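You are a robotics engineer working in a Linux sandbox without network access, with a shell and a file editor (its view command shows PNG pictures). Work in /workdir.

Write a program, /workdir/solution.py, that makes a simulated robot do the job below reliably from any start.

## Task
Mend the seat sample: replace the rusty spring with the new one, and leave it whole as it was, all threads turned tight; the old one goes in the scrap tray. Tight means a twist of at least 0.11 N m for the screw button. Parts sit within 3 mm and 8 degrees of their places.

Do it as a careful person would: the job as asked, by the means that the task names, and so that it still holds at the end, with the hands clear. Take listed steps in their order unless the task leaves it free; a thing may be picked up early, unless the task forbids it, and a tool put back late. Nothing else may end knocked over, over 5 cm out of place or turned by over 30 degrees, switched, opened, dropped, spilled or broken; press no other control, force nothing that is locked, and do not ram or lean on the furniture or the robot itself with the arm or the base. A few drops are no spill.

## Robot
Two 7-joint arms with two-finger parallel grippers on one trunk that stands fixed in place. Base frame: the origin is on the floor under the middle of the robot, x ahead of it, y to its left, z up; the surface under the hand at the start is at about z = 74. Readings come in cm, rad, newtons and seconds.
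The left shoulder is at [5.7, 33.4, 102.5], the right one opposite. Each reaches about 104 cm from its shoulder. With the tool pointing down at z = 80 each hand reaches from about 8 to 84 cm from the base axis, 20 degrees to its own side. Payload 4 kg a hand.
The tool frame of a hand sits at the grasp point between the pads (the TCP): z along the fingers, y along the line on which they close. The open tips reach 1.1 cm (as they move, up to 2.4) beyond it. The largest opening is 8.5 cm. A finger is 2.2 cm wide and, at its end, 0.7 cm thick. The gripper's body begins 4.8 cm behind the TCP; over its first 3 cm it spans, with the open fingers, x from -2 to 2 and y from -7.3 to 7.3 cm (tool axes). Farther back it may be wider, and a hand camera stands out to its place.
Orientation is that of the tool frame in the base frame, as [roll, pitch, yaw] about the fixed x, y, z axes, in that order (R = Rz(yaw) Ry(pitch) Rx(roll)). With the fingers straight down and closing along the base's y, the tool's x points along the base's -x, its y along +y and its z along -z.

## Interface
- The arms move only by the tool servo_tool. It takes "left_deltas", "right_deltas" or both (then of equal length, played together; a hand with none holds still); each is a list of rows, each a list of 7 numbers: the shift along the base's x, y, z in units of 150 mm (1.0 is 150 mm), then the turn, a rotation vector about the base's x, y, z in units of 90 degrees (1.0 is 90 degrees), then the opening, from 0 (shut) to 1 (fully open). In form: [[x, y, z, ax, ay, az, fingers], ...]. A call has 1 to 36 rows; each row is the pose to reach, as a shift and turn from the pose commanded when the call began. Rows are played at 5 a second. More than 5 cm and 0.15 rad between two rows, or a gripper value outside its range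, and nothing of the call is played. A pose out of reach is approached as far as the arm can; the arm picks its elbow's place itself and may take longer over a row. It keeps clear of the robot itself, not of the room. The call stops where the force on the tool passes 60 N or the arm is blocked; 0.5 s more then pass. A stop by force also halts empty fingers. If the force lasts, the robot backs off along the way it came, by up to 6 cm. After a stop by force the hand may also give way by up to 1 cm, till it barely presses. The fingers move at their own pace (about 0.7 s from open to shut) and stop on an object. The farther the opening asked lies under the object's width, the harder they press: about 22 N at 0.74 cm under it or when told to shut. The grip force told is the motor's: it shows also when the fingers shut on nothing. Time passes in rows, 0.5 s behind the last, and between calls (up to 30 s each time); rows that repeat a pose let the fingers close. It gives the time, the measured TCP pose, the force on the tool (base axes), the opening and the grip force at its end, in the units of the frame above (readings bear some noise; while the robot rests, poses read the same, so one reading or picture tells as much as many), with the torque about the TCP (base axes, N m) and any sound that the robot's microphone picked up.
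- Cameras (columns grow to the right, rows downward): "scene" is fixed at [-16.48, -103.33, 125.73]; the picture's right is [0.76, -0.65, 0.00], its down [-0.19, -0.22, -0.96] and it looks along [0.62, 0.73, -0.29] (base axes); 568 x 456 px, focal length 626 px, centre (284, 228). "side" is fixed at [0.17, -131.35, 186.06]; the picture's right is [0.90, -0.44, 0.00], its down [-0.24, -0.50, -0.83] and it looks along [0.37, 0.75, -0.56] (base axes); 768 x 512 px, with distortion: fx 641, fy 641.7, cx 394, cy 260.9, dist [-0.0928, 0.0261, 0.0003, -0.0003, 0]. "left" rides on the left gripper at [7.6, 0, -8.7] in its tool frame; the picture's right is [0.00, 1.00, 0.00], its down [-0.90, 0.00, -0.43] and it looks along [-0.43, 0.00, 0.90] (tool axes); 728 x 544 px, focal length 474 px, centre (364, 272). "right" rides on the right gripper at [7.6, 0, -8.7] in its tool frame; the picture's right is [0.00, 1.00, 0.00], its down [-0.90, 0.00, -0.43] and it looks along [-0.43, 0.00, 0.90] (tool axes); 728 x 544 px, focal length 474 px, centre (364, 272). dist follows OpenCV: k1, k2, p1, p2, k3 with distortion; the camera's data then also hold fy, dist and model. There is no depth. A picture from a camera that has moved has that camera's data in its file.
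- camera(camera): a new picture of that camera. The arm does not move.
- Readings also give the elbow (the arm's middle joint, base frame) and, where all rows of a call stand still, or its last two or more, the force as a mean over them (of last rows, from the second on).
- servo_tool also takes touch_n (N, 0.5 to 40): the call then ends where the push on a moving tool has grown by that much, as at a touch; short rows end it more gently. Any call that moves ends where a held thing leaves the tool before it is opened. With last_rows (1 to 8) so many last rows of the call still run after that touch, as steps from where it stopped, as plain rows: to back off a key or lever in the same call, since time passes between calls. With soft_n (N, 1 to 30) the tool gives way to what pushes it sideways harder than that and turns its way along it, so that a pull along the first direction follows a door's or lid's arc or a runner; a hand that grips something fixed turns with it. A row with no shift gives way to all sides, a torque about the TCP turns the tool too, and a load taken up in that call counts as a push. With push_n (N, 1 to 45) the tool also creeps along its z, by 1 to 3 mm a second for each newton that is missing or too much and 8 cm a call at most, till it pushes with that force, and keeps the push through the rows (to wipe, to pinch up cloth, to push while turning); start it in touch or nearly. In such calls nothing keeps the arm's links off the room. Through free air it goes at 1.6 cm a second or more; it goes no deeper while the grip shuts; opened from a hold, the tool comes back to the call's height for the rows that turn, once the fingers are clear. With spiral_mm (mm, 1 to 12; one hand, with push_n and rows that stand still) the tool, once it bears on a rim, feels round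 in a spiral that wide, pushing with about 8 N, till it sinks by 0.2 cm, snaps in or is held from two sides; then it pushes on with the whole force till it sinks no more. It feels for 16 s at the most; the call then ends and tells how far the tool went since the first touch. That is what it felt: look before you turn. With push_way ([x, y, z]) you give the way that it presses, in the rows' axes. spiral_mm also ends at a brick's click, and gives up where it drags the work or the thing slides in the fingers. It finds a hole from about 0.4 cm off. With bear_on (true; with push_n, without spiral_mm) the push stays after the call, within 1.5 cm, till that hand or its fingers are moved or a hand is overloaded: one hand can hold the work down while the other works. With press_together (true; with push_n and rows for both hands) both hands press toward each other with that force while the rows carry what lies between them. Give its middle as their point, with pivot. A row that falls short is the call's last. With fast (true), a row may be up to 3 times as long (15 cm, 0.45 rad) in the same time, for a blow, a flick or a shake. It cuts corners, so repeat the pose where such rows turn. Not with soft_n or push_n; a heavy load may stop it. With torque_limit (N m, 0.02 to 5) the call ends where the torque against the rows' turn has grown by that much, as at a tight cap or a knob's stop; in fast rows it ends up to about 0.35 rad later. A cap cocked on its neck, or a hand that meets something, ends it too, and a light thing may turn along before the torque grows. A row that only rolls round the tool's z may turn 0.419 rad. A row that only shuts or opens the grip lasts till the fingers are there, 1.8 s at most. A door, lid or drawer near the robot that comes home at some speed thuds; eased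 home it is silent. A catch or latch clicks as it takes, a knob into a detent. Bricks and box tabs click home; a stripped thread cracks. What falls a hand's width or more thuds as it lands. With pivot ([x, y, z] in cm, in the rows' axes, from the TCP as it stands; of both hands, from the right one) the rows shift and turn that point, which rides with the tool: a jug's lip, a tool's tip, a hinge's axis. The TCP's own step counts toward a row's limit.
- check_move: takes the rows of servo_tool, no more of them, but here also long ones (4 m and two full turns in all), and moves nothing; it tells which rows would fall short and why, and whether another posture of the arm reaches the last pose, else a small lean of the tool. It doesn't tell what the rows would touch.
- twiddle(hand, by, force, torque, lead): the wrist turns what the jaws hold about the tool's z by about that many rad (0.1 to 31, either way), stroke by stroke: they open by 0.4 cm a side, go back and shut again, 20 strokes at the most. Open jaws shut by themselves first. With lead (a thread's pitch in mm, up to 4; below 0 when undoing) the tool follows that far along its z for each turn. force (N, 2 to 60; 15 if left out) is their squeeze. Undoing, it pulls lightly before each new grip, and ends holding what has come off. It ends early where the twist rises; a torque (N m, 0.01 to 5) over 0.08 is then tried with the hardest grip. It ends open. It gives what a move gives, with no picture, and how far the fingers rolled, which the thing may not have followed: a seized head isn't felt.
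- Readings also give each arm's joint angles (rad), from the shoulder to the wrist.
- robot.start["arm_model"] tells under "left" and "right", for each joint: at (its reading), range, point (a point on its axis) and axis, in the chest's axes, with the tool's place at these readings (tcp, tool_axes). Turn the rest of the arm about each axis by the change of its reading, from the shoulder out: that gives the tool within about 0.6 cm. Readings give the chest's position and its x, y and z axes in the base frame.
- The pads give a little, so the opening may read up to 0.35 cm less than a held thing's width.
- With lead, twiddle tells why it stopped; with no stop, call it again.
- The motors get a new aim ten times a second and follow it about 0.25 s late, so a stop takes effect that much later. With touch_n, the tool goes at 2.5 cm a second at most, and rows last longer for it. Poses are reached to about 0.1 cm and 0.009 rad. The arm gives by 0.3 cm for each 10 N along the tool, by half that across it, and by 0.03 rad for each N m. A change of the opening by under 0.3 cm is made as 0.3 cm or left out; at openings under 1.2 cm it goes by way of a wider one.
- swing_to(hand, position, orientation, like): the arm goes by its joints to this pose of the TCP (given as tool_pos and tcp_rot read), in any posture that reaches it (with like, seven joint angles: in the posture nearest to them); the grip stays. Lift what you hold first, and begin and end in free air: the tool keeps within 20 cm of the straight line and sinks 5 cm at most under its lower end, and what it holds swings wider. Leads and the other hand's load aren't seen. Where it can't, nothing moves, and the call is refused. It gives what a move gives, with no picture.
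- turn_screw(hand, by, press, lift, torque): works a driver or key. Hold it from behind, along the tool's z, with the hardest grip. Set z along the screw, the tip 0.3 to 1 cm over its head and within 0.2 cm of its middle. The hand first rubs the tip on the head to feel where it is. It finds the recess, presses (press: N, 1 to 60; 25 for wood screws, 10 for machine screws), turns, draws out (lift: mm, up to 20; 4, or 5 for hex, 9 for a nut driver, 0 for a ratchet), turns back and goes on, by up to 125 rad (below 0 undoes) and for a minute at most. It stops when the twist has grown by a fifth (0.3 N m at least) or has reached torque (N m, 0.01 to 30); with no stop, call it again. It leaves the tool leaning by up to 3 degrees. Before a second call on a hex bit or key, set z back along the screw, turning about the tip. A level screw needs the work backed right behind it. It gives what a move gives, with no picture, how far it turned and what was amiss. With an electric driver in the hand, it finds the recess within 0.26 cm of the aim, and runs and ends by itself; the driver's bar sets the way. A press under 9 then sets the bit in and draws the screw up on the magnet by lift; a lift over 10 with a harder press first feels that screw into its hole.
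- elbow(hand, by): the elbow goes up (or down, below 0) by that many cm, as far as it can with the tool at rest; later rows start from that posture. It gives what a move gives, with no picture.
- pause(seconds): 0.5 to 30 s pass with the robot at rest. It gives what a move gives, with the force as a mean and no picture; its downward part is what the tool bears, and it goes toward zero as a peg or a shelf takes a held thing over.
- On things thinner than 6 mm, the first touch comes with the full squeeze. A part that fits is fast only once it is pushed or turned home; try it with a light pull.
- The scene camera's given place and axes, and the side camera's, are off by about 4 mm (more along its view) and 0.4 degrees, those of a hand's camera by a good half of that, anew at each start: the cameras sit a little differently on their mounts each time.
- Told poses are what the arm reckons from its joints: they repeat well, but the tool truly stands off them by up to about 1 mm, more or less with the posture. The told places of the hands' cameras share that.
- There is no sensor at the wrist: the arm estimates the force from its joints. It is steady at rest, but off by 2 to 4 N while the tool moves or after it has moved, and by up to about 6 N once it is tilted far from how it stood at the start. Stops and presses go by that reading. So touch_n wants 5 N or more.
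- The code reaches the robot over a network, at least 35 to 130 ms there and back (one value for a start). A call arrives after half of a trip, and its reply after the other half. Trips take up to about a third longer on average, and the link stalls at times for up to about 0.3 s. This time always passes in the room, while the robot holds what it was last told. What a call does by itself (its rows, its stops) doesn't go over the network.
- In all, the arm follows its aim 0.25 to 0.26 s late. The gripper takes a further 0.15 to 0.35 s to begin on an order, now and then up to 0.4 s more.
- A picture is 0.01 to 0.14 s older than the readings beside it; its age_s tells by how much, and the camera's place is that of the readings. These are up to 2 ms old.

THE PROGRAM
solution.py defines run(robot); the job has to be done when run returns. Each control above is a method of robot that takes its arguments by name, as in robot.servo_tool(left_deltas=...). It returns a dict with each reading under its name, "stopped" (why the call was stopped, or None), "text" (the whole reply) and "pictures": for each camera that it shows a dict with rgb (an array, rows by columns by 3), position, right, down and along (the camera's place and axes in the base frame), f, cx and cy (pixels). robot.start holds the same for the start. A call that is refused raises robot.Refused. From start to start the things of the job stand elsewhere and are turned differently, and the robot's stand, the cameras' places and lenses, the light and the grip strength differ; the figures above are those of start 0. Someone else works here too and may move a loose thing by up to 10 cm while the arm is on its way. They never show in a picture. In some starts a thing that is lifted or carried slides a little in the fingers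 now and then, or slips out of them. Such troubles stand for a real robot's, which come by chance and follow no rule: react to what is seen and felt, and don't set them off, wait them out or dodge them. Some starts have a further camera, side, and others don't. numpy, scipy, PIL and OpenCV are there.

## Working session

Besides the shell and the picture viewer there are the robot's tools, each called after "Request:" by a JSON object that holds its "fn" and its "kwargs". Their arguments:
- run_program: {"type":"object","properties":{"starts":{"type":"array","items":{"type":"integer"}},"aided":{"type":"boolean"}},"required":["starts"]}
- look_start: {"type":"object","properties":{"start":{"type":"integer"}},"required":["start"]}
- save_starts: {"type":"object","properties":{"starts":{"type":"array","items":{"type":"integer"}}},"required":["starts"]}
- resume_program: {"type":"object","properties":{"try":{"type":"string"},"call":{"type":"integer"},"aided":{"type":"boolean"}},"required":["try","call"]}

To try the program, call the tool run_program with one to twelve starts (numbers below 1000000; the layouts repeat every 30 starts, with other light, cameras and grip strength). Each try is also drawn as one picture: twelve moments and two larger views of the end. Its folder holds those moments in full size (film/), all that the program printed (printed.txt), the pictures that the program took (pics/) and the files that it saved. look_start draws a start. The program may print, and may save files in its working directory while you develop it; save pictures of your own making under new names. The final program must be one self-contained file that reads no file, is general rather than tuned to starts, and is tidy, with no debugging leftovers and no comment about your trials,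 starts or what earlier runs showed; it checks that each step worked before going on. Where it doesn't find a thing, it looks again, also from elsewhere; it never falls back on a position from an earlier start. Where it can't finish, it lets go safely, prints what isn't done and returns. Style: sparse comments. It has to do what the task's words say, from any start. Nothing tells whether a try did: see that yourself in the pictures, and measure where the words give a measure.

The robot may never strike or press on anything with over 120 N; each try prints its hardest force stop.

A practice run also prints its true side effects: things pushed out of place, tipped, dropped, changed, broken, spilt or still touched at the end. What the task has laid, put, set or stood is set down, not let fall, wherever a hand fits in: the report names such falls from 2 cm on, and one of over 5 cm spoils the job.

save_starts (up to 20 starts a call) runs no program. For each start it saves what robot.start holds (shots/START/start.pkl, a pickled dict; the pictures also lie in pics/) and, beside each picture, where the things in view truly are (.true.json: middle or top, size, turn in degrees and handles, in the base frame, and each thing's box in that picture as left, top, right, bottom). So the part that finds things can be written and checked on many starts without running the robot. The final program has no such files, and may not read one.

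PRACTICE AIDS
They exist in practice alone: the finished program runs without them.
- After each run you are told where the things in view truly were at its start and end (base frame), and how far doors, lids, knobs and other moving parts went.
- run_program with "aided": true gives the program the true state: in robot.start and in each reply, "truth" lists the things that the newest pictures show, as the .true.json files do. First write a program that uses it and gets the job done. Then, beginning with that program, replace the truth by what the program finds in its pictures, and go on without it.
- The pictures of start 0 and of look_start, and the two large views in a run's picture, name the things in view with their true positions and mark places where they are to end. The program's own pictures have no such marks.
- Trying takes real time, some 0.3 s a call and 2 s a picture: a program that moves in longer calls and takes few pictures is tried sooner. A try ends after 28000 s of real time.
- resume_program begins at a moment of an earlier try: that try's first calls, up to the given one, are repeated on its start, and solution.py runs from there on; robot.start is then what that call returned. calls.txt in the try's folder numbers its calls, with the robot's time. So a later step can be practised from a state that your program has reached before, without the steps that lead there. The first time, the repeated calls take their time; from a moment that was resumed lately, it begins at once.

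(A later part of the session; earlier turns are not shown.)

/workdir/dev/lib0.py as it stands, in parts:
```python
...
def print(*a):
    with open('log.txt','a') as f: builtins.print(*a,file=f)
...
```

View /tmp/m1.png

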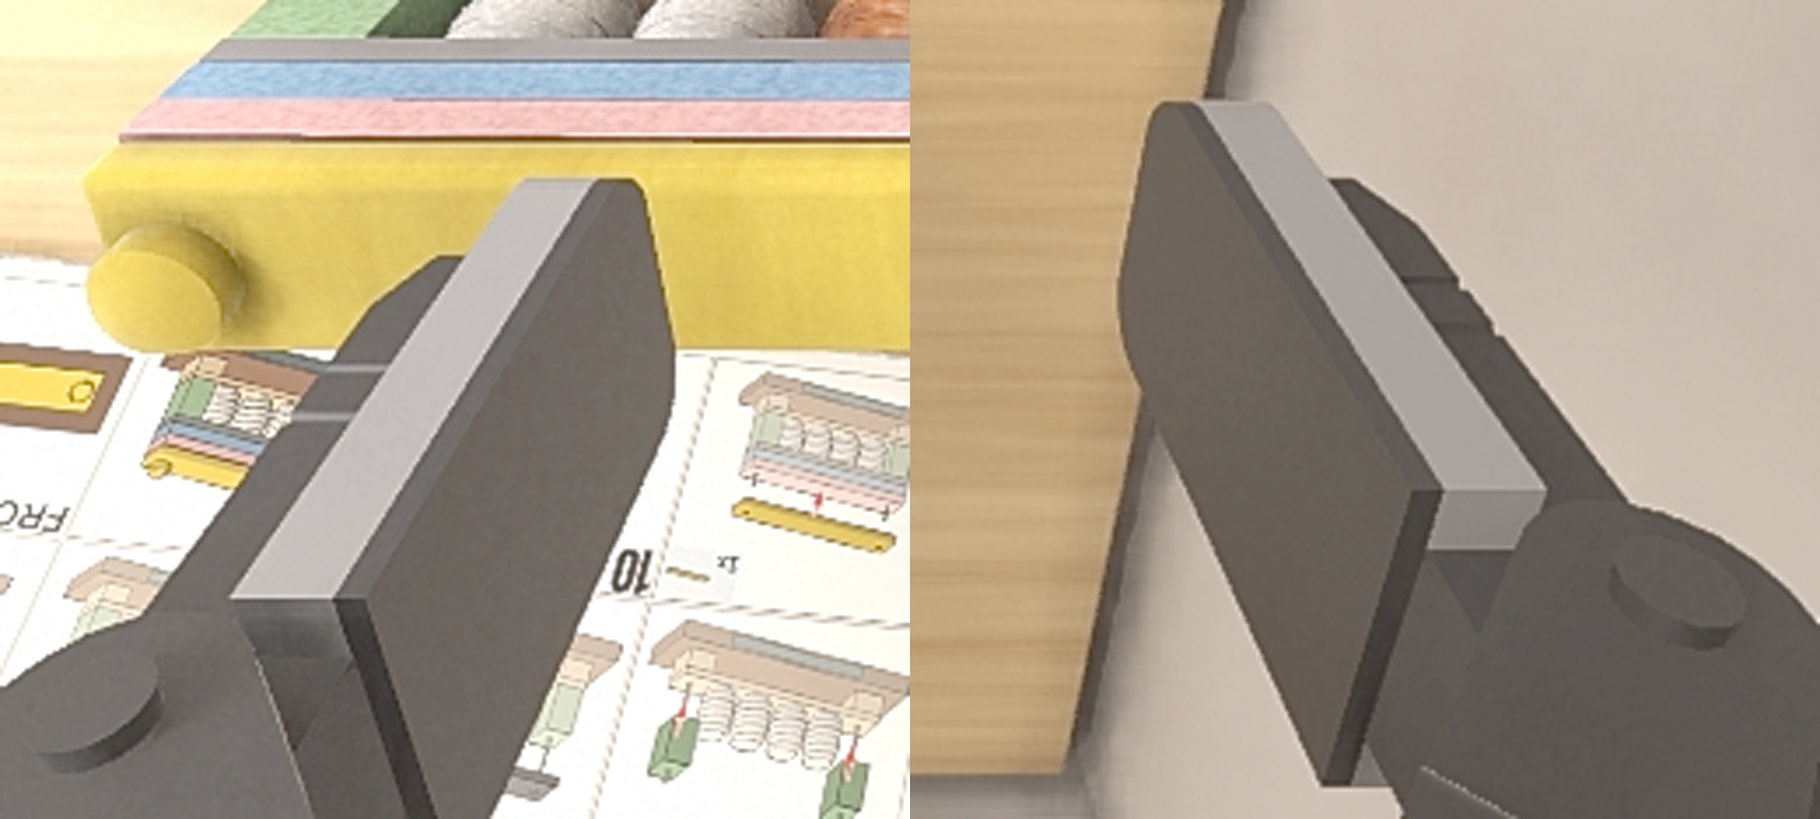

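```bash
cd /workdir && ls && ls dev runs && cat dev/lib0.py
```

```text
dev
pics
runs
shots
solution.py
start0
dev:
e1.py
e2.py
e3.py
e4.py
e5.py
e6.py
e7.py
e8.py
e9.py
lib0.py
mont.py
summ.py

runs:
002_start1
004_start0
005_start0
006_start0
006_start1
007_start0
008_start0
009_start0
010_start0
011_start0
012_start4
import numpy as np, cv2, pickle, json, time
from scipy.spatial.transform import Rotation as Rot
np.set_printoptions(precision=3,suppress=True,linewidth=200)
DOWN=np.diag([-1.,1.,-1.])
def rz(d): return Rot.from_euler('z',d,degrees=True).as_matrix()
def ry(d): return Rot.from_euler('y',d,degrees=True).as_matrix()
def rx(d): return Rot.from_euler('x',d,degrees=True).as_matrix()
def rv(R): return Rot.from_matrix(R).as_rotvec()
def rm(v): return Rot.from_rotvec(v).as_matrix()
T0=time.time()
import builtins
def print(*a):
    with open('log.txt','a') as f: builtins.print(*a,file=f)
class Bot:
    def __init__(s,robot):
        s.r=robot; s.last=robot.start; s.n=0
        s.grip={h:min(1,robot.start[h+'_gripper_width']/8.5) for h in('left','right')}
        s.cp={h:s.pos(h) for h in s.grip}; s.cR={h:s.rot(h) for h in s.grip}
    def pos(s,h): return np.array(s.last[h+'_tool_pos'],float)
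    def rot(s,h): return Rot.from_euler('xyz',s.last[h+'_tcp_rot']).as_matrix()
    def q(s,h): return s.last[h+'_joint angles']
    def sync(s,h): s.cp[h]=s.pos(h); s.cR[h]=s.rot(h)
    def note(s,res,tag,h):
        s.last={**s.last,**res}; s.n+=1
        L=s.last
        print(f"#{s.n}[{L['time']:.1f}|{time.time()-T0:.0f}] {tag} p={L[h+'_tool_pos']} e={np.round((s.pos(h)-s.cp[h])*10,1)} er={np.round(rv(s.rot(h)@s.cR[h].T)*1000)} q7={s.q(h)[6]} el={L[h+'_elbow'][1]} F={L[h+'_force']} T={L[h+'_torque']} w={L[h+'_gripper_width']} gf={L[h+'_gripper_force']}",'STOP' if res.get('stopped') else '')
        extra=[l for l in res['text'].split('\n') if not l.startswith(('time','left_','right_','chest','hardest','stops so far','left joints allow','right joints allow'))]
        if extra: print('     ',' | '.join(extra)[:200])
        return res
    def rows(s,h,rows,tag,**kw):
        out=[[float(x) for x in list(np.array(d)/15)+list(np.array(v)/(np.pi/2))+[w]] for d,v,w in rows]
        res=s.r.servo_tool(**{h+'_deltas':out},**kw)
        s.cp[h]=s.cp[h]+rows[-1][0]; s.cR[h]=rm(rows[-1][1])@s.cR[h]; s.grip[h]=rows[-1][2]
        s.note(res,tag,h)
        if res['stopped'] or 'out of reach' in res['text'] or 'push_n' in kw or 'soft_n' in kw: s.sync(h)
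        return res
    def move(s,h,p=None,R=None,w=None,step=3.,hold=0,tag='move',**kw):
        p0,R0=s.cp[h],s.cR[h]
        p=p0 if p is None else np.array(p,float); R=R0 if R is None else R
        v=rv(R@R0.T); d=p-p0
        g=s.grip[h] if w is None else w/8.5
        n=max(1,int(np.ceil(max(np.linalg.norm(d)/step,np.linalg.norm(v)/0.13))))
        n=min(n,36-hold)
        rows=[(d*k/n,v*k/n,g) for k in range(1,n+1)]
        return s.rows(h,rows+[rows[-1]]*hold,tag,**kw)
    def by(s,h,d,**kw): return s.move(h,s.cp[h]+d,**kw)
    def fine(s,h,p,n=2):
        for k in range(n):
            e=np.array(p)-s.pos(h)
            if np.abs(e).max()<.02: break
            s.by(h,e,tag='fine')
    def roll(s,h,a,dz=0,step=.41,**kw):
        n=int(np.ceil(abs(a)/step))
        ax=-s.cR[h][:,2]
        return s.rows(h,[(ax*dz*k/n,ax*a*k/n,s.grip[h]) for k in range(1,n+1)],f'roll {a:.2f}',**kw)
    def fingers(s,h,w):
        return s.rows(h,[(np.zeros(3),np.zeros(3),w/8.5)],'fingers')
    def elbow(s,h,by=30): return s.note(s.r.elbow(hand=h,by=by),'elbow',h)
    def pic(s,cam,name=None):
        res=s.r.camera(camera=cam); p=res['pictures'][cam]; s.n+=1
        if name:
            cv2.imwrite(name+'.png',p['rgb'][...,::-1]); pickle.dump({**p,'read':{k:v for k,v in s.last.items() if k not in('pictures',)},'truth':res.get('truth')},open(name+'.pkl','wb'))
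        s.truth=res.get('truth')
        return p
    def look(s,h,campos,target,up=(0,0,1),flip=True):
        a=np.array(target,float)-campos; a/=np.linalg.norm(a)
        d=-np.array(up,float); d-=a*(d@a); d/=np.linalg.norm(d)
        if flip: d=-d
        r=np.cross(d,a)
        C=np.array([r,d,a]).T
        Ct=np.array([[0,1,0],[-.9026,0,-.4305],[-.4305,0,.9026]]).T
        R=C@Ct.T
        return np.array(campos)-R@np.array([7.6,0,-8.7]),R
def show(b,names,cam='scene',name=None):
    b.pic(cam,name)
    for t in b.truth:
        if any(n in t['name'] for n in names): print('      T',t['name'],t['centre'],t['yaw'],t['tilt'],t['foot_top_z'])
```

```bash
cd /workdir && ls shots/0 shots/0/pics && cat shots/0/pics/*left*.true.json | head -c 5000
```

```text
shots/0:
pics
start.pkl

shots/0/pics:
000_left.json
000_left.png
000_left.true.json
000_right.json
000_right.png
000_right.true.json
000_scene.json
000_scene.png
000_scene.true.json
000_side.json
000_side.png
000_side.true.json
{"time_s": 0.0, "things": [{"name": "frame block", "centre": [60.5, 21.3, 77.9], "size": [4.0, 5.5, 2.6], "yaw": -90.0, "tilt": 0, "foot_top_z": [76.6, 79.2], "box": [336, 293, 373, 304]}, {"name": "frame block", "centre": [60.5, -4.3, 77.9], "size": [4.0, 5.5, 2.6], "yaw": -90.0, "tilt": 0, "foot_top_z": [76.6, 79.2], "box": [98, 293, 147, 304]}, {"name": "seat slat", "centre": [60.5, 8.5, 80.1], "size": [29.6, 5.5, 1.9], "yaw": -90.0, "tilt": 0, "foot_top_z": [79.2, 81.1], "box": [93, 304, 374, 341]}, {"name": "spring", "centre": [60.5, 16.6, 83.2], "size": [5.0, 5.0, 6.0], "yaw": -90.0, "tilt": 0, "foot_top_z": [80.2, 86.1], "box": [285, 315, 333, 341]}, {"name": "spring", "centre": [58.0, 32.7, 77.0], "size": [5.0, 5.0, 6.0], "yaw": 35.0, "tilt": 0, "foot_top_z": [74.0, 80.0], "box": [434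, 268, 483, 326]}, {"name": "spring", "centre": [60.5, 5.8, 83.2], "size": [5.0, 5.0, 6.0], "yaw": -90.0, "tilt": 0, "foot_top_z": [80.2, 86.1], "box": [177, 314, 231, 341]}, {"name": "spring", "centre": [60.5, 0.4, 83.2], "size": [5.0, 5.0, 6.0], "yaw": -90.0, "tilt": 0, "foot_top_z": [80.2, 86.1], "box": [122, 314, 180, 341]}, {"name": "edge foam block", "centre": [60.5, 21.3, 83.2], "size": [3.8, 5.5, 6.0], "yaw": -90.0, "tilt": 0, "foot_top_z": [80.2, 86.2], "box": [333, 309, 374, 341]}, {"name": "edge foam block", "centre": [60.5, -4.3, 83.2], "size": [3.8, 5.5, 6.0], "yaw": -90.0, "tilt": 0, "foot_top_z": [80.2, 86.2], "box": [61, 309, 134, 341]}, {"name": "felt pad", "centre": [60.5, 8.5, 86.8], "size": [29.6, 5.5, 1.2], "yaw": -90.0, "tilt": 0, "foot_top_z": [86.2, 87.4], "box": [53, 341, 375, 349]}, {"name": "firm foam pad", "centre": [60.5, 8.5, 88.3], "size": [29.6, 5.5, 1.8], "yaw": -90.0, "tilt": 0, "foot_top_z": [87.4, 89.2], "box": [41, 348, 375, 360]}, {"name": "soft foam pad", "centre": [60.5, 8.5, 90.0], "size": [29.6, 5.5, 1.6], "yaw": -90.0, "tilt": 0, "foot_top_z": [89.2, 90.8], "box": [29, 360, 376, 379]}, {"name": "cover pad", "centre": [60.5, 8.5, 91.7], "size": [29.6, 5.5, 1.8], "yaw": -90.0, "tilt": 0, "foot_top_z": [90.8, 92.6], "box": [19, 373, 376, 433]}, {"name": "screw button", "centre": [60.5, 21.3, 93.4], "size": [3.1, 3.1, 1.8], "yaw": -90.0, "tilt": 0, "foot_top_z": [92.6, 94.3], "box": [333, 398, 371, 436]}, {"name": "screw button", "centre": [60.5, -4.3, 93.4], "size": [3.1, 3.1, 1.8], "yaw": -90.0, "tilt": 0, "foot_top_z": [92.6, 94.3], "box": [20, 397, 66, 435]}, {"name": "rusty spring", "centre": [60.5, 11.2, 83.2], "size": [5.0, 5.0, 6.0], "yaw": -90.0, "tilt": 0, "foot_top_z": [80.2, 86.1], "box": [231, 314, 281, 341]}]}
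```

```bash
cd /workdir && cat dev/mont.py; ls runs/009_start0 runs/009_start0/pics | head -120; python3 dev/mont.py /tmp/m.png 2 0.9 shots/0/pics/000_scene.png shots/0/pics/000_left.png shots/0/pics/000_right.png shots/0/pics/000_side.png
```

```text
import sys,cv2,numpy as np
def mont(files,out,cols,scale=1.0):
    ims=[cv2.imread(f) for f in files]
    h=max(i.shape[0] for i in ims);w=max(i.shape[1] for i in ims)
    rows=(len(ims)+cols-1)//cols
    M=np.zeros((rows*h,cols*w,3),np.uint8)
    for k,i in enumerate(ims):
        M[k//cols*h:k//cols*h+i.shape[0],k%cols*w:k%cols*w+i.shape[1]]=i
    cv2.imwrite(out,cv2.resize(M,None,fx=scale,fy=scale,interpolation=cv2.INTER_AREA))
if __name__=='__main__':
    mont(sys.argv[4:],sys.argv[1],int(sys.argv[2]),float(sys.argv[3]))
runs/009_start0:
bare0.pkl
bare0.png
bare1.pkl
bare1.png
calls.txt
film
film.png
g1.pkl
g1.png
g2.pkl
g2.png
g3.pkl
g3.png
h0.pkl
h0.png
h1.pkl
h1.png
h2.pkl
h2.png
h3.pkl
h3.png
log.txt
over1.pkl
over1.png
over2.pkl
over2.png
over3.pkl
over3.png
p0.pkl
p0.png
p1.pkl
p1.png
park0.pkl
park0.png
park1.pkl
park1.png
park2.pkl
park2.png
park3.pkl
park3.png
pics
printed.txt
s_0.13_0_0.pkl
s_0.13_0_0.png
s_0_0.17_0.pkl
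s_0_0.17_0.png
s_0_0_0.4.pkl
s_0_0_0.4.png
solution.py
t_-0.1_-0.1_0.pkl
t_-0.1_-0.1_0.png
t_0.13_0_0.pkl
t_0.13_0_0.png
t_0.1_0_-0.3.pkl
t_0.1_0_-0.3.png
t_0_0.17_0.pkl
t_0_0.17_0.png
t_0_0_0.4.pkl
t_0_0_0.4.png
v0.pkl
v0.png
v1.pkl
v1.png

runs/009_start0/pics:
124_left.json
124_left.png
126_left.json
126_left.png
128_left.json
128_left.png
131_left.json
131_left.png
132_scene.json
132_scene.png
136_left.json
136_left.png
142_left.json
142_left.png
147_left.json
147_left.png
153_left.json
153_left.png
158_left.json
158_left.png
164_left.json
164_left.png
169_left.json
169_left.png
174_left.json
174_left.png
178_left.json
178_left.png
184_left.json
184_left.png
187_left.json
187_left.png
190_left.json
190_left.png
192_left.json
192_left.png
199_left.json
199_left.png
202_left.json
202_left.png
205_left.json
205_left.png
207_left.json
207_left.png
214_left.json
214_left.png
217_left.json
217_left.png
220_left.json
220_left.png
222_left.json
222_left.png
229_left.json
229_left.png
```

View /tmp/m.png

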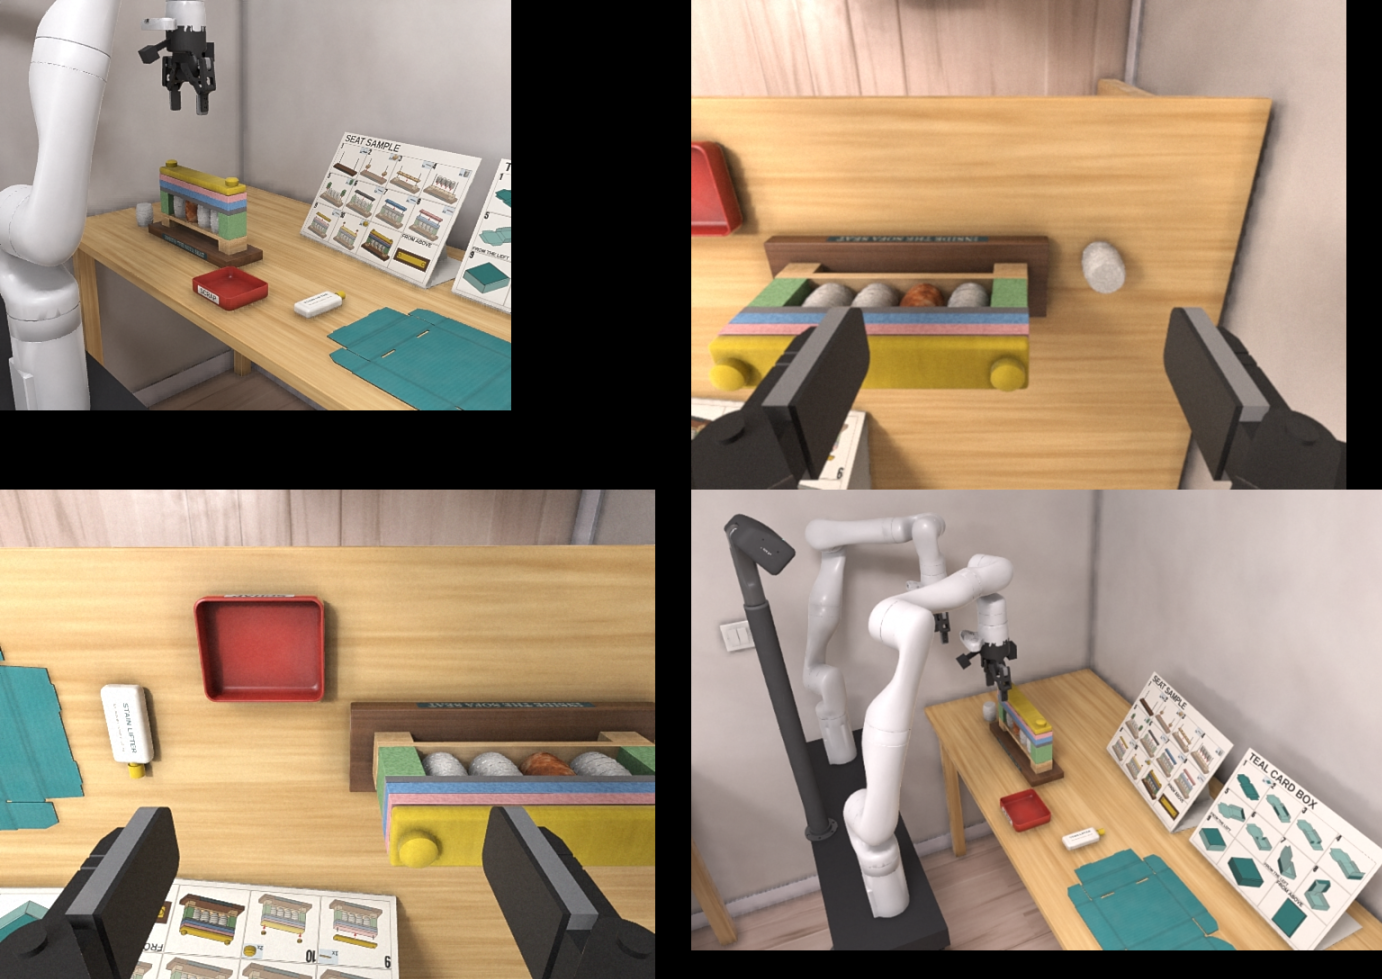

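```bash
cd /workdir && R=runs/009_start0; python3 dev/mont.py /tmp/m.png 3 0.66 $R/v0.png $R/v1.png $R/p0.png $R/p1.png $R/over1.png $R/h1.png $R/h3.png $R/park3.png $R/bare0.png
```

```text
(no output)
```

View /tmp/m.png

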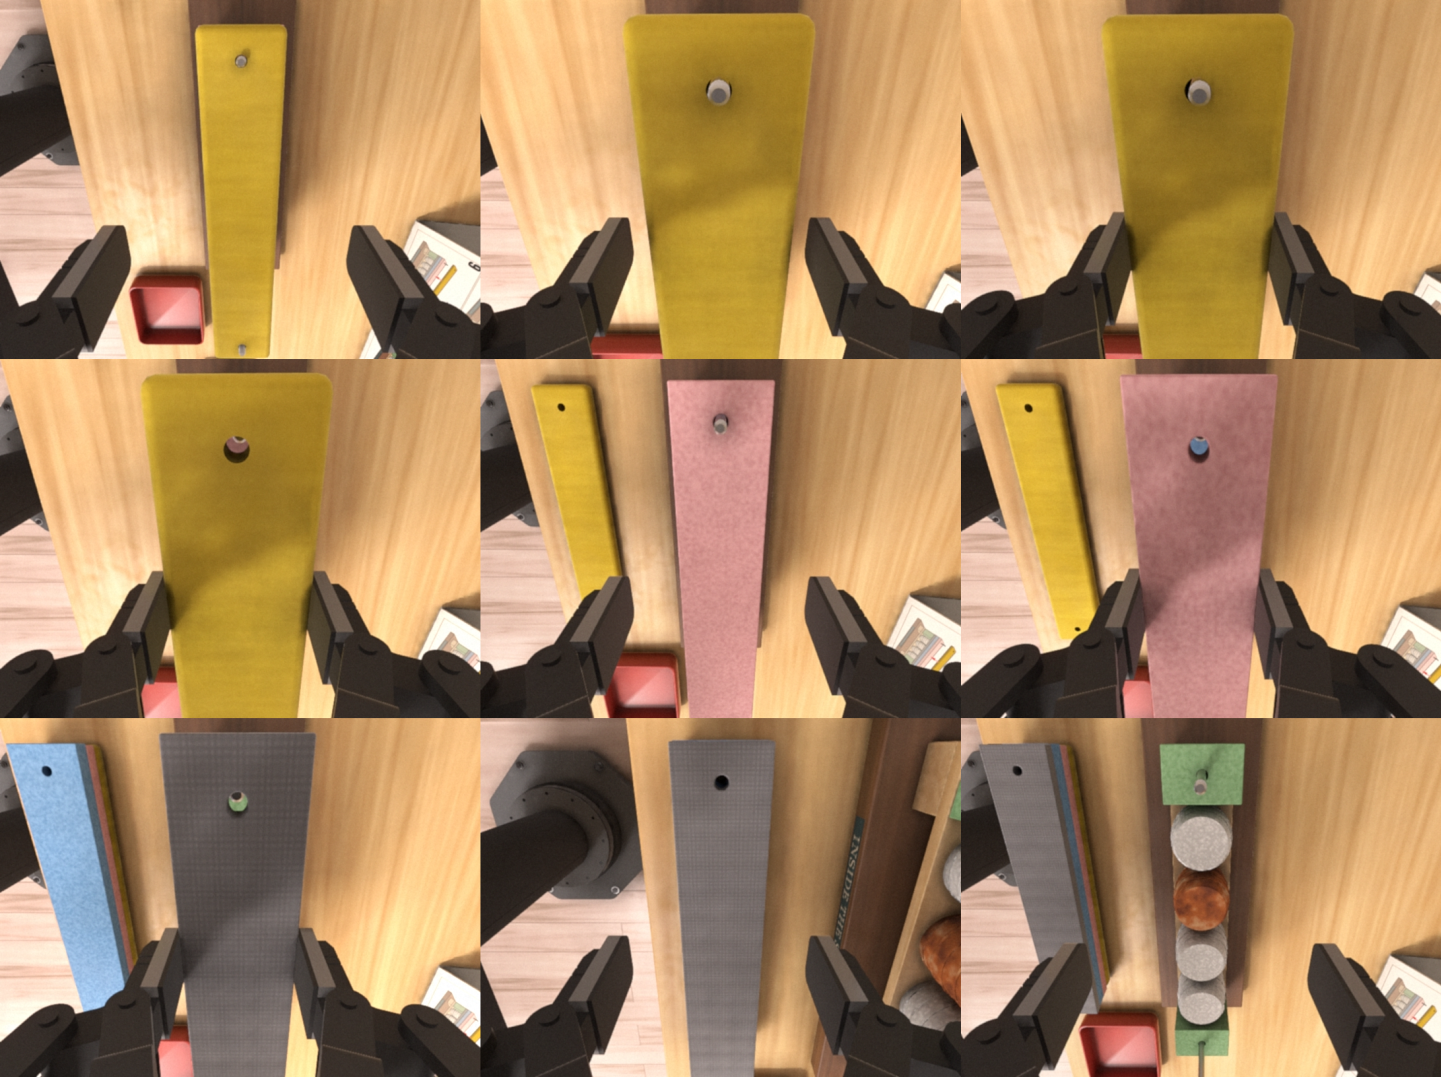

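```bash
cd /workdir && cat > dev/col.py <<'EOF'
import pickle,json,numpy as np,cv2
np.set_printoptions(precision=2,suppress=True,linewidth=200)
def proj(p,X):
    d=np.asarray(X,float)-p['position']
    z=d@np.array(p['along'])
    return np.stack([p['cx']+p['f']*(d@np.array(p['right']))/z,p['cy']+p['f']*(d@np.array(p['down']))/z],-1)
S={}
for s in range(30):
    st=pickle.load(open(f'shots/{s}/start.pkl','rb'))
    if s==0:
        print(st.keys()); print({k:v for k,v in st['pictures']['left'].items() if k!='rgb'}); print(st['arm_model']['left'])
    print(s,st['left_tool_pos'],st['left_tcp_rot'],st['right_tool_pos'],st['right_tcp_rot'],st['left_gripper_width'],st['left_elbow'][1]) if s<12 else 0
EOF
python3 dev/col.py; python3 dev/mont.py /tmp/m.png 6 0.36 $(for i in $(seq 0 29); do echo shots/$i/pics/000_left.png; done)
```

```text
dict_keys(['stopped', 'text', 'time', 'left_tool_pos', 'left_tcp_rot', 'left_force', 'left_torque', 'left_gripper_width', 'left_gripper_force', 'left_joint angles', 'left_elbow', 'right_tool_pos', 'right_tcp_rot', 'right_force', 'right_torque', 'right_gripper_width', 'right_gripper_force', 'right_joint angles', 'right_elbow', 'chest position', 'chest axes', 'pictures', 'arm_model'])
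{'position': array([ 32.71,  22.33, 123.45]), 'right': array([-0.,  1., -0.]), 'down': array([0.9 , 0.  , 0.43]), 'along': array([ 0.43,  0.  , -0.9 ]), 'f': 474.0, 'cx': 364.0, 'cy': 272.0, 'age_s': 0.029}
{'at': [-0.65659, 0.33685, -1.36223, 1.39312, 0.33057, 1.67028, 2.47959], 'range': [[-3.05433, 3.05433], [-2.19911, 2.19911], [-3.05433, 3.05433], [0.03491, 2.53073], [-3.05433, 3.05433], [-2.04204, 2.04204], [-3.05433, 3.05433]], 'point': [[6.0, 33.0, -12.84], [5.67, 33.43, 0.0], [10.79, 38.18, 19.86], [15.91, 41.96, 39.92], [31.92, 28.79, 42.19], [40.24, 22.32, 43.25], [40.22, 22.3, 26.5]], 'axis': [[0.0, 0.0, -1.0], [-0.6105, 0.7921, 0.0], [0.2618, 0.2018, 0.9438], [0.6049, 0.7277, -0.3234], [0.7865, -0.6096, 0.0994], [0.6127, 0.7903, -0.0005], [-0.0003, -0.0004, -1.0]], 'slides': [False, False, False, False, False, False, False], 'tcp': [40.22, 22.29, 12.3], 'tool_axes': [[-1.0, -0.0026, 0.0003], [-0.0026, 1.0, -0.0004], [-0.0003, -0.0004, -1.0]]}
0 [40.21, 22.3, 114.78] [3.141, 0.0, -3.138] [44.54, -11.41, 112.33] [3.142, 0.0, -3.14] 8.53 41.98
1 [41.85, 19.04, 108.34] [3.142, 0.0, -3.14] [44.43, -11.62, 108.57] [3.142, 0.003, -3.14] 8.53 33.5
2 [37.13, 27.13, 116.31] [-3.141, 0.0, 3.141] [44.71, -10.8, 111.28] [3.141, 0.002, -3.142] 8.51 33.49
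3 [40.75, 21.29, 109.69] [3.142, 0.0, -3.141] [45.02, -9.36, 105.68] [3.141, 0.0, 3.142] 8.5 35.22
4 [45.08, 30.33, 110.85] [3.142, 0.002, -3.141] [42.89, -16.67, 108.52] [-3.141, 0.0, 3.141] 8.52 40.12
5 [38.91, 24.62, 113.23] [-3.14, 0.0, -3.14] [45.37, -7.53, 107.94] [3.14, 0.001, -3.14] 8.52 48.3
6 [34.45, 30.5, 118.35] [3.141, 0.0, -3.141] [37.53, -2.37, 105.68] [3.141, 0.0, 3.141] 8.51 48.41
7 [45.56, 44.48, 113.49] [-3.14, 0.0, 3.142] [45.27, -7.97, 112.2] [-3.141, 0.0, 3.142] 8.52 32.8
8 [42.23, 34.25, 111.23] [-3.141, 0.002, -3.14] [37.46, -4.03, 112.32] [3.141, 0.0, 3.14] 8.51 45.9
9 [41.1, 20.56, 108.72] [-3.142, 0.0, 3.142] [44.27, -12.5, 108.57] [3.142, 0.0, 3.142] 8.51 36.19
10 [41.04, 20.61, 109.61] [3.14, 0.0, 3.142] [42.69, -16.95, 111.92] [-3.141, 0.002, 3.142] 8.5 34.79
11 [42.99, 33.25, 108.34] [3.141, 0.0, 3.141] [44.31, -12.26, 110.31] [3.141, 0.0, 3.142] 8.51 47.9
```

View /tmp/m.png

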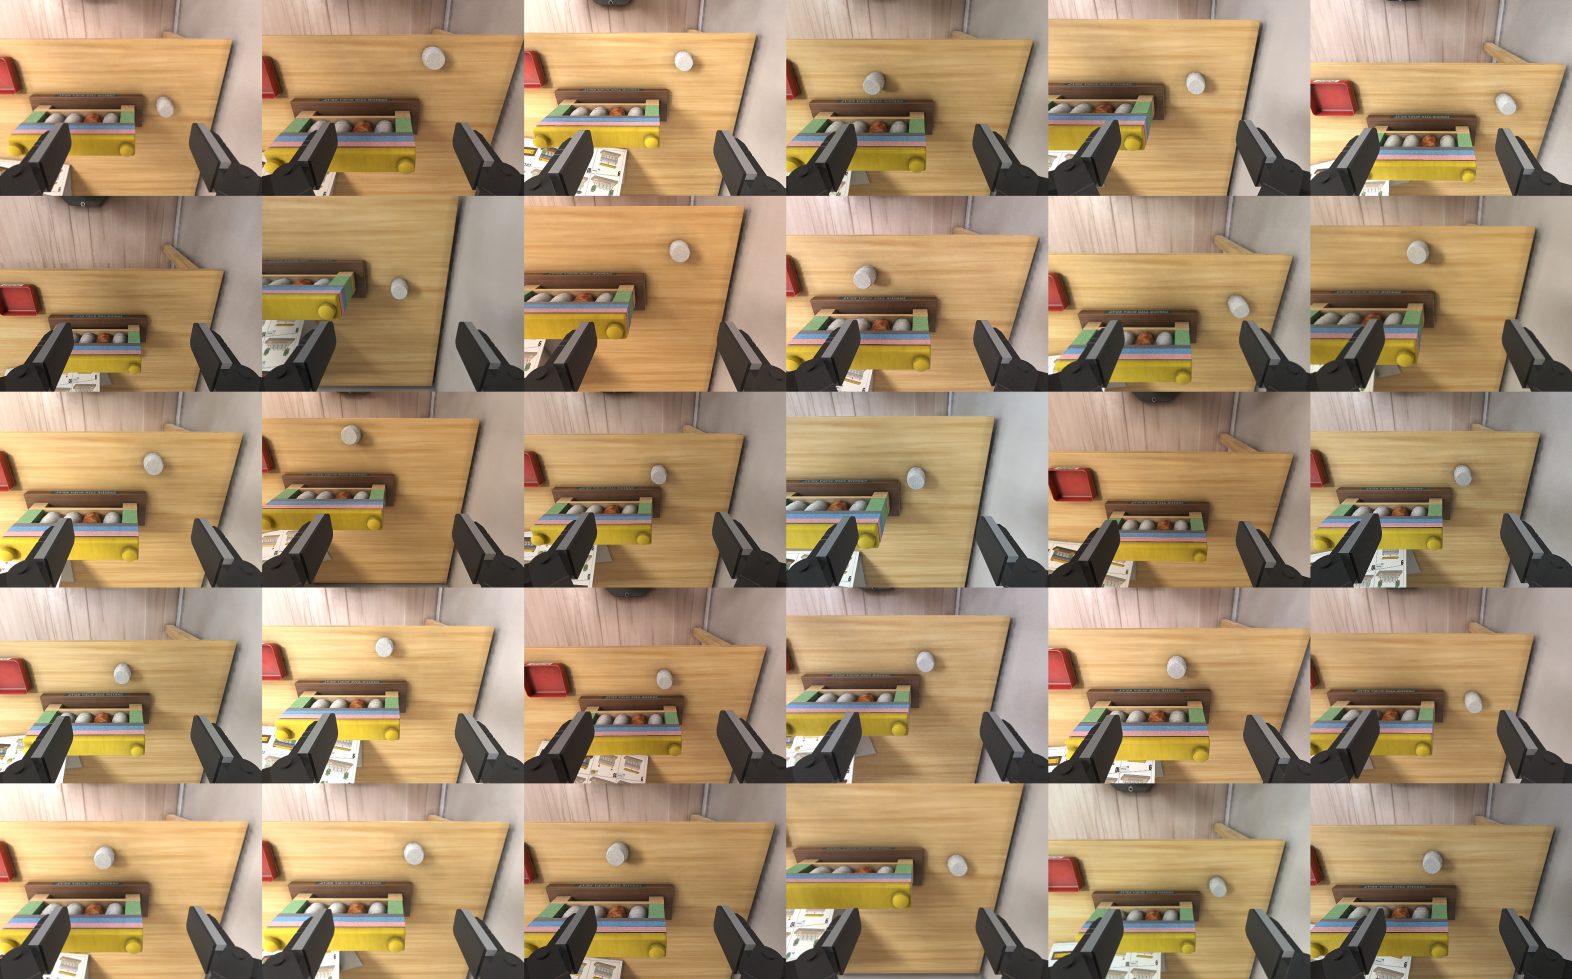

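```bash
cd /workdir && cat > dev/col.py <<'EOF'
import pickle,json,numpy as np,cv2
np.set_printoptions(precision=2,suppress=True,linewidth=200)
def proj(p,X):
    d=np.asarray(X,float)-p['position']
    z=d@np.array(p['along'])
    return np.stack([p['cx']+p['f']*(d@np.array(p['right']))/z,p['cy']+p['f']*(d@np.array(p['down']))/z],-1)
S={}
def add(k,p,X,W):
    uv=np.round(proj(p,X)).astype(int)
    ok=(uv[:,0]>=0)&(uv[:,0]<728)&(uv[:,1]>=0)&(uv[:,1]<330)|((uv[:,0]>215)&(uv[:,0]<510)&(uv[:,1]>=0)&(uv[:,1]<544))
    uv=uv[ok]
    if len(uv)<3: return
    c=cv2.blur(p['rgb'],(3,3))[uv[:,1],uv[:,0]].astype(float)+1
    f=np.stack([np.log(c[:,0]/c[:,1]),np.log(c[:,2]/c[:,1]),np.log(c[:,1])],1)
    S.setdefault(k,[]).append(np.r_[np.median(f,0),np.median(f,0)-W])
    return np.median(f,0)
for s in range(30):
    st=pickle.load(open(f'shots/{s}/start.pkl','rb'))
    T=json.load(open(f'shots/{s}/pics/000_left.true.json'))['things']
    c=[t for t in T if t['name']=='cover pad'][0]['centre']
    for cam in('left','right'):
        p=st['pictures'][cam]
        if s==0: print(repr(p['down'][0]),repr(p['position'][0]))
        ys=np.linspace(-10,10,41)
        L=lambda x,z,ys=ys: np.stack([np.full(len(ys),c[0]+x),c[1]+ys,np.full(len(ys),z)],1)
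        W=add('wood',p,np.concatenate([L(x,74,np.linspace(-18,35,50)) for x in range(-20,-8)]),0)
        add('cover',p,L(0,92.6),W); add('coverside',p,L(-2.75,91.6),W); add('pink',p,L(-2.75,90),W); add('blue',p,L(-2.75,88.3),W); add('felt',p,L(-2.75,86.8),W)
        add('green',p,L(-2.75,83,np.r_[np.linspace(11.6,14,5),-np.linspace(11.6,14,5)]),W)
        add('rust',p,L(-2.5,83,np.linspace(1.5,4,6)),W);add('spring',p,L(-2.5,83,np.linspace(-4,-1.5,6)),W)
        add('board',p,L(-4,76.6),W); add('slat',p,L(-2.75,79.7),W)
        add('tray',p,L(-12,74.4,np.linspace(-30,-24,7)),W)
        for t in T:
            if t['name']=='spring' and t['centre'][2]<78: add('new',p,np.array(t['centre'])+[[x,y,3] for x in(-1,0,1) for y in(-1,0,1)],W)
for k,v in S.items():
    v=np.array(v); print(f'{k:10}',len(v),'lo',np.percentile(v,3,0),'med',np.median(v,0),'hi',np.percentile(v,97,0))
EOF
python3 dev/col.py
```

```text
np.float64(0.9026) np.float64(32.71)
np.float64(0.9022) np.float64(36.98)
wood       60 lo [ 0.15 -0.47  4.82  0.15 -0.47  4.82] med [ 0.2  -0.38  5.07  0.2  -0.38  5.07] hi [ 0.27 -0.32  5.31  0.27 -0.32  5.31]
cover      41 lo [ 0.11 -1.21  4.77 -0.05 -0.8  -0.25] med [ 0.17 -1.12  5.06 -0.04 -0.72  0.03] hi [ 0.23 -0.93  5.32 -0.02 -0.59  0.15]
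coverside  42 lo [ 0.12 -1.24  4.74 -0.06 -0.85 -0.23] med [ 0.17 -1.13  5.   -0.03 -0.76 -0.04] hi [ 0.22 -0.68  5.29 -0.   -0.27  0.14]
pink       45 lo [ 0.24 -0.06  4.61  0.07  0.29 -0.31] med [ 0.3  -0.02  4.96  0.11  0.37 -0.1 ] hi [0.38 0.02 5.24 0.14 0.41 0.03]
blue       46 lo [-0.34  0.14  4.6  -0.51  0.5  -0.34] med [-0.28  0.2   4.9  -0.48  0.59 -0.16] hi [-0.08  0.24  5.15 -0.27  0.65 -0.04]
felt       51 lo [-0.23 -0.06  4.35 -0.42  0.31 -0.66] med [ 0.03 -0.01  4.62 -0.17  0.4  -0.42] hi [ 0.1   0.19  4.93 -0.14  0.55 -0.19]
green      58 lo [-0.28 -0.41  4.8  -0.46 -0.01 -0.18] med [-0.23 -0.35  5.04 -0.43  0.05 -0.04] hi [-0.17 -0.3   5.26 -0.4   0.09  0.07]
rust       41 lo [ 0.45 -0.6   4.04  0.23 -0.21 -0.99] med [ 0.55 -0.53  4.31  0.34 -0.14 -0.74] hi [ 0.63 -0.41  4.62  0.39 -0.02 -0.57]
spring     32 lo [-0.01 -0.13  4.88 -0.18  0.27 -0.16] med [ 0.05 -0.05  5.11 -0.16  0.34  0.08] hi [ 0.12  0.    5.39 -0.12  0.39  0.21]
board      60 lo [ 0.27 -0.39  3.79  0.1   0.06 -1.18] med [ 0.33 -0.3   4.09  0.13  0.09 -0.95] hi [ 0.41 -0.22  4.43  0.14  0.12 -0.79]
slat       58 lo [ 0.14 -0.37  4.36 -0.03  0.01 -0.69] med [ 0.2  -0.32  4.97 -0.01  0.07 -0.09] hi [ 0.27 -0.25  5.28  0.04  0.13  0.06]
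new        42 lo [-0.02 -0.95  4.87 -0.18 -0.51 -0.08] med [ 0.02 -0.04  5.17 -0.17  0.34  0.06] hi [ 0.17  0.01  5.42 -0.07  0.36  0.17]
tray       39 lo [ 0.82 -0.22  4.03  0.64  0.24 -0.87] med [ 0.94 -0.12  4.26  0.73  0.27 -0.78] hi [ 1.02 -0.06  4.61  0.78  0.3  -0.64]
```

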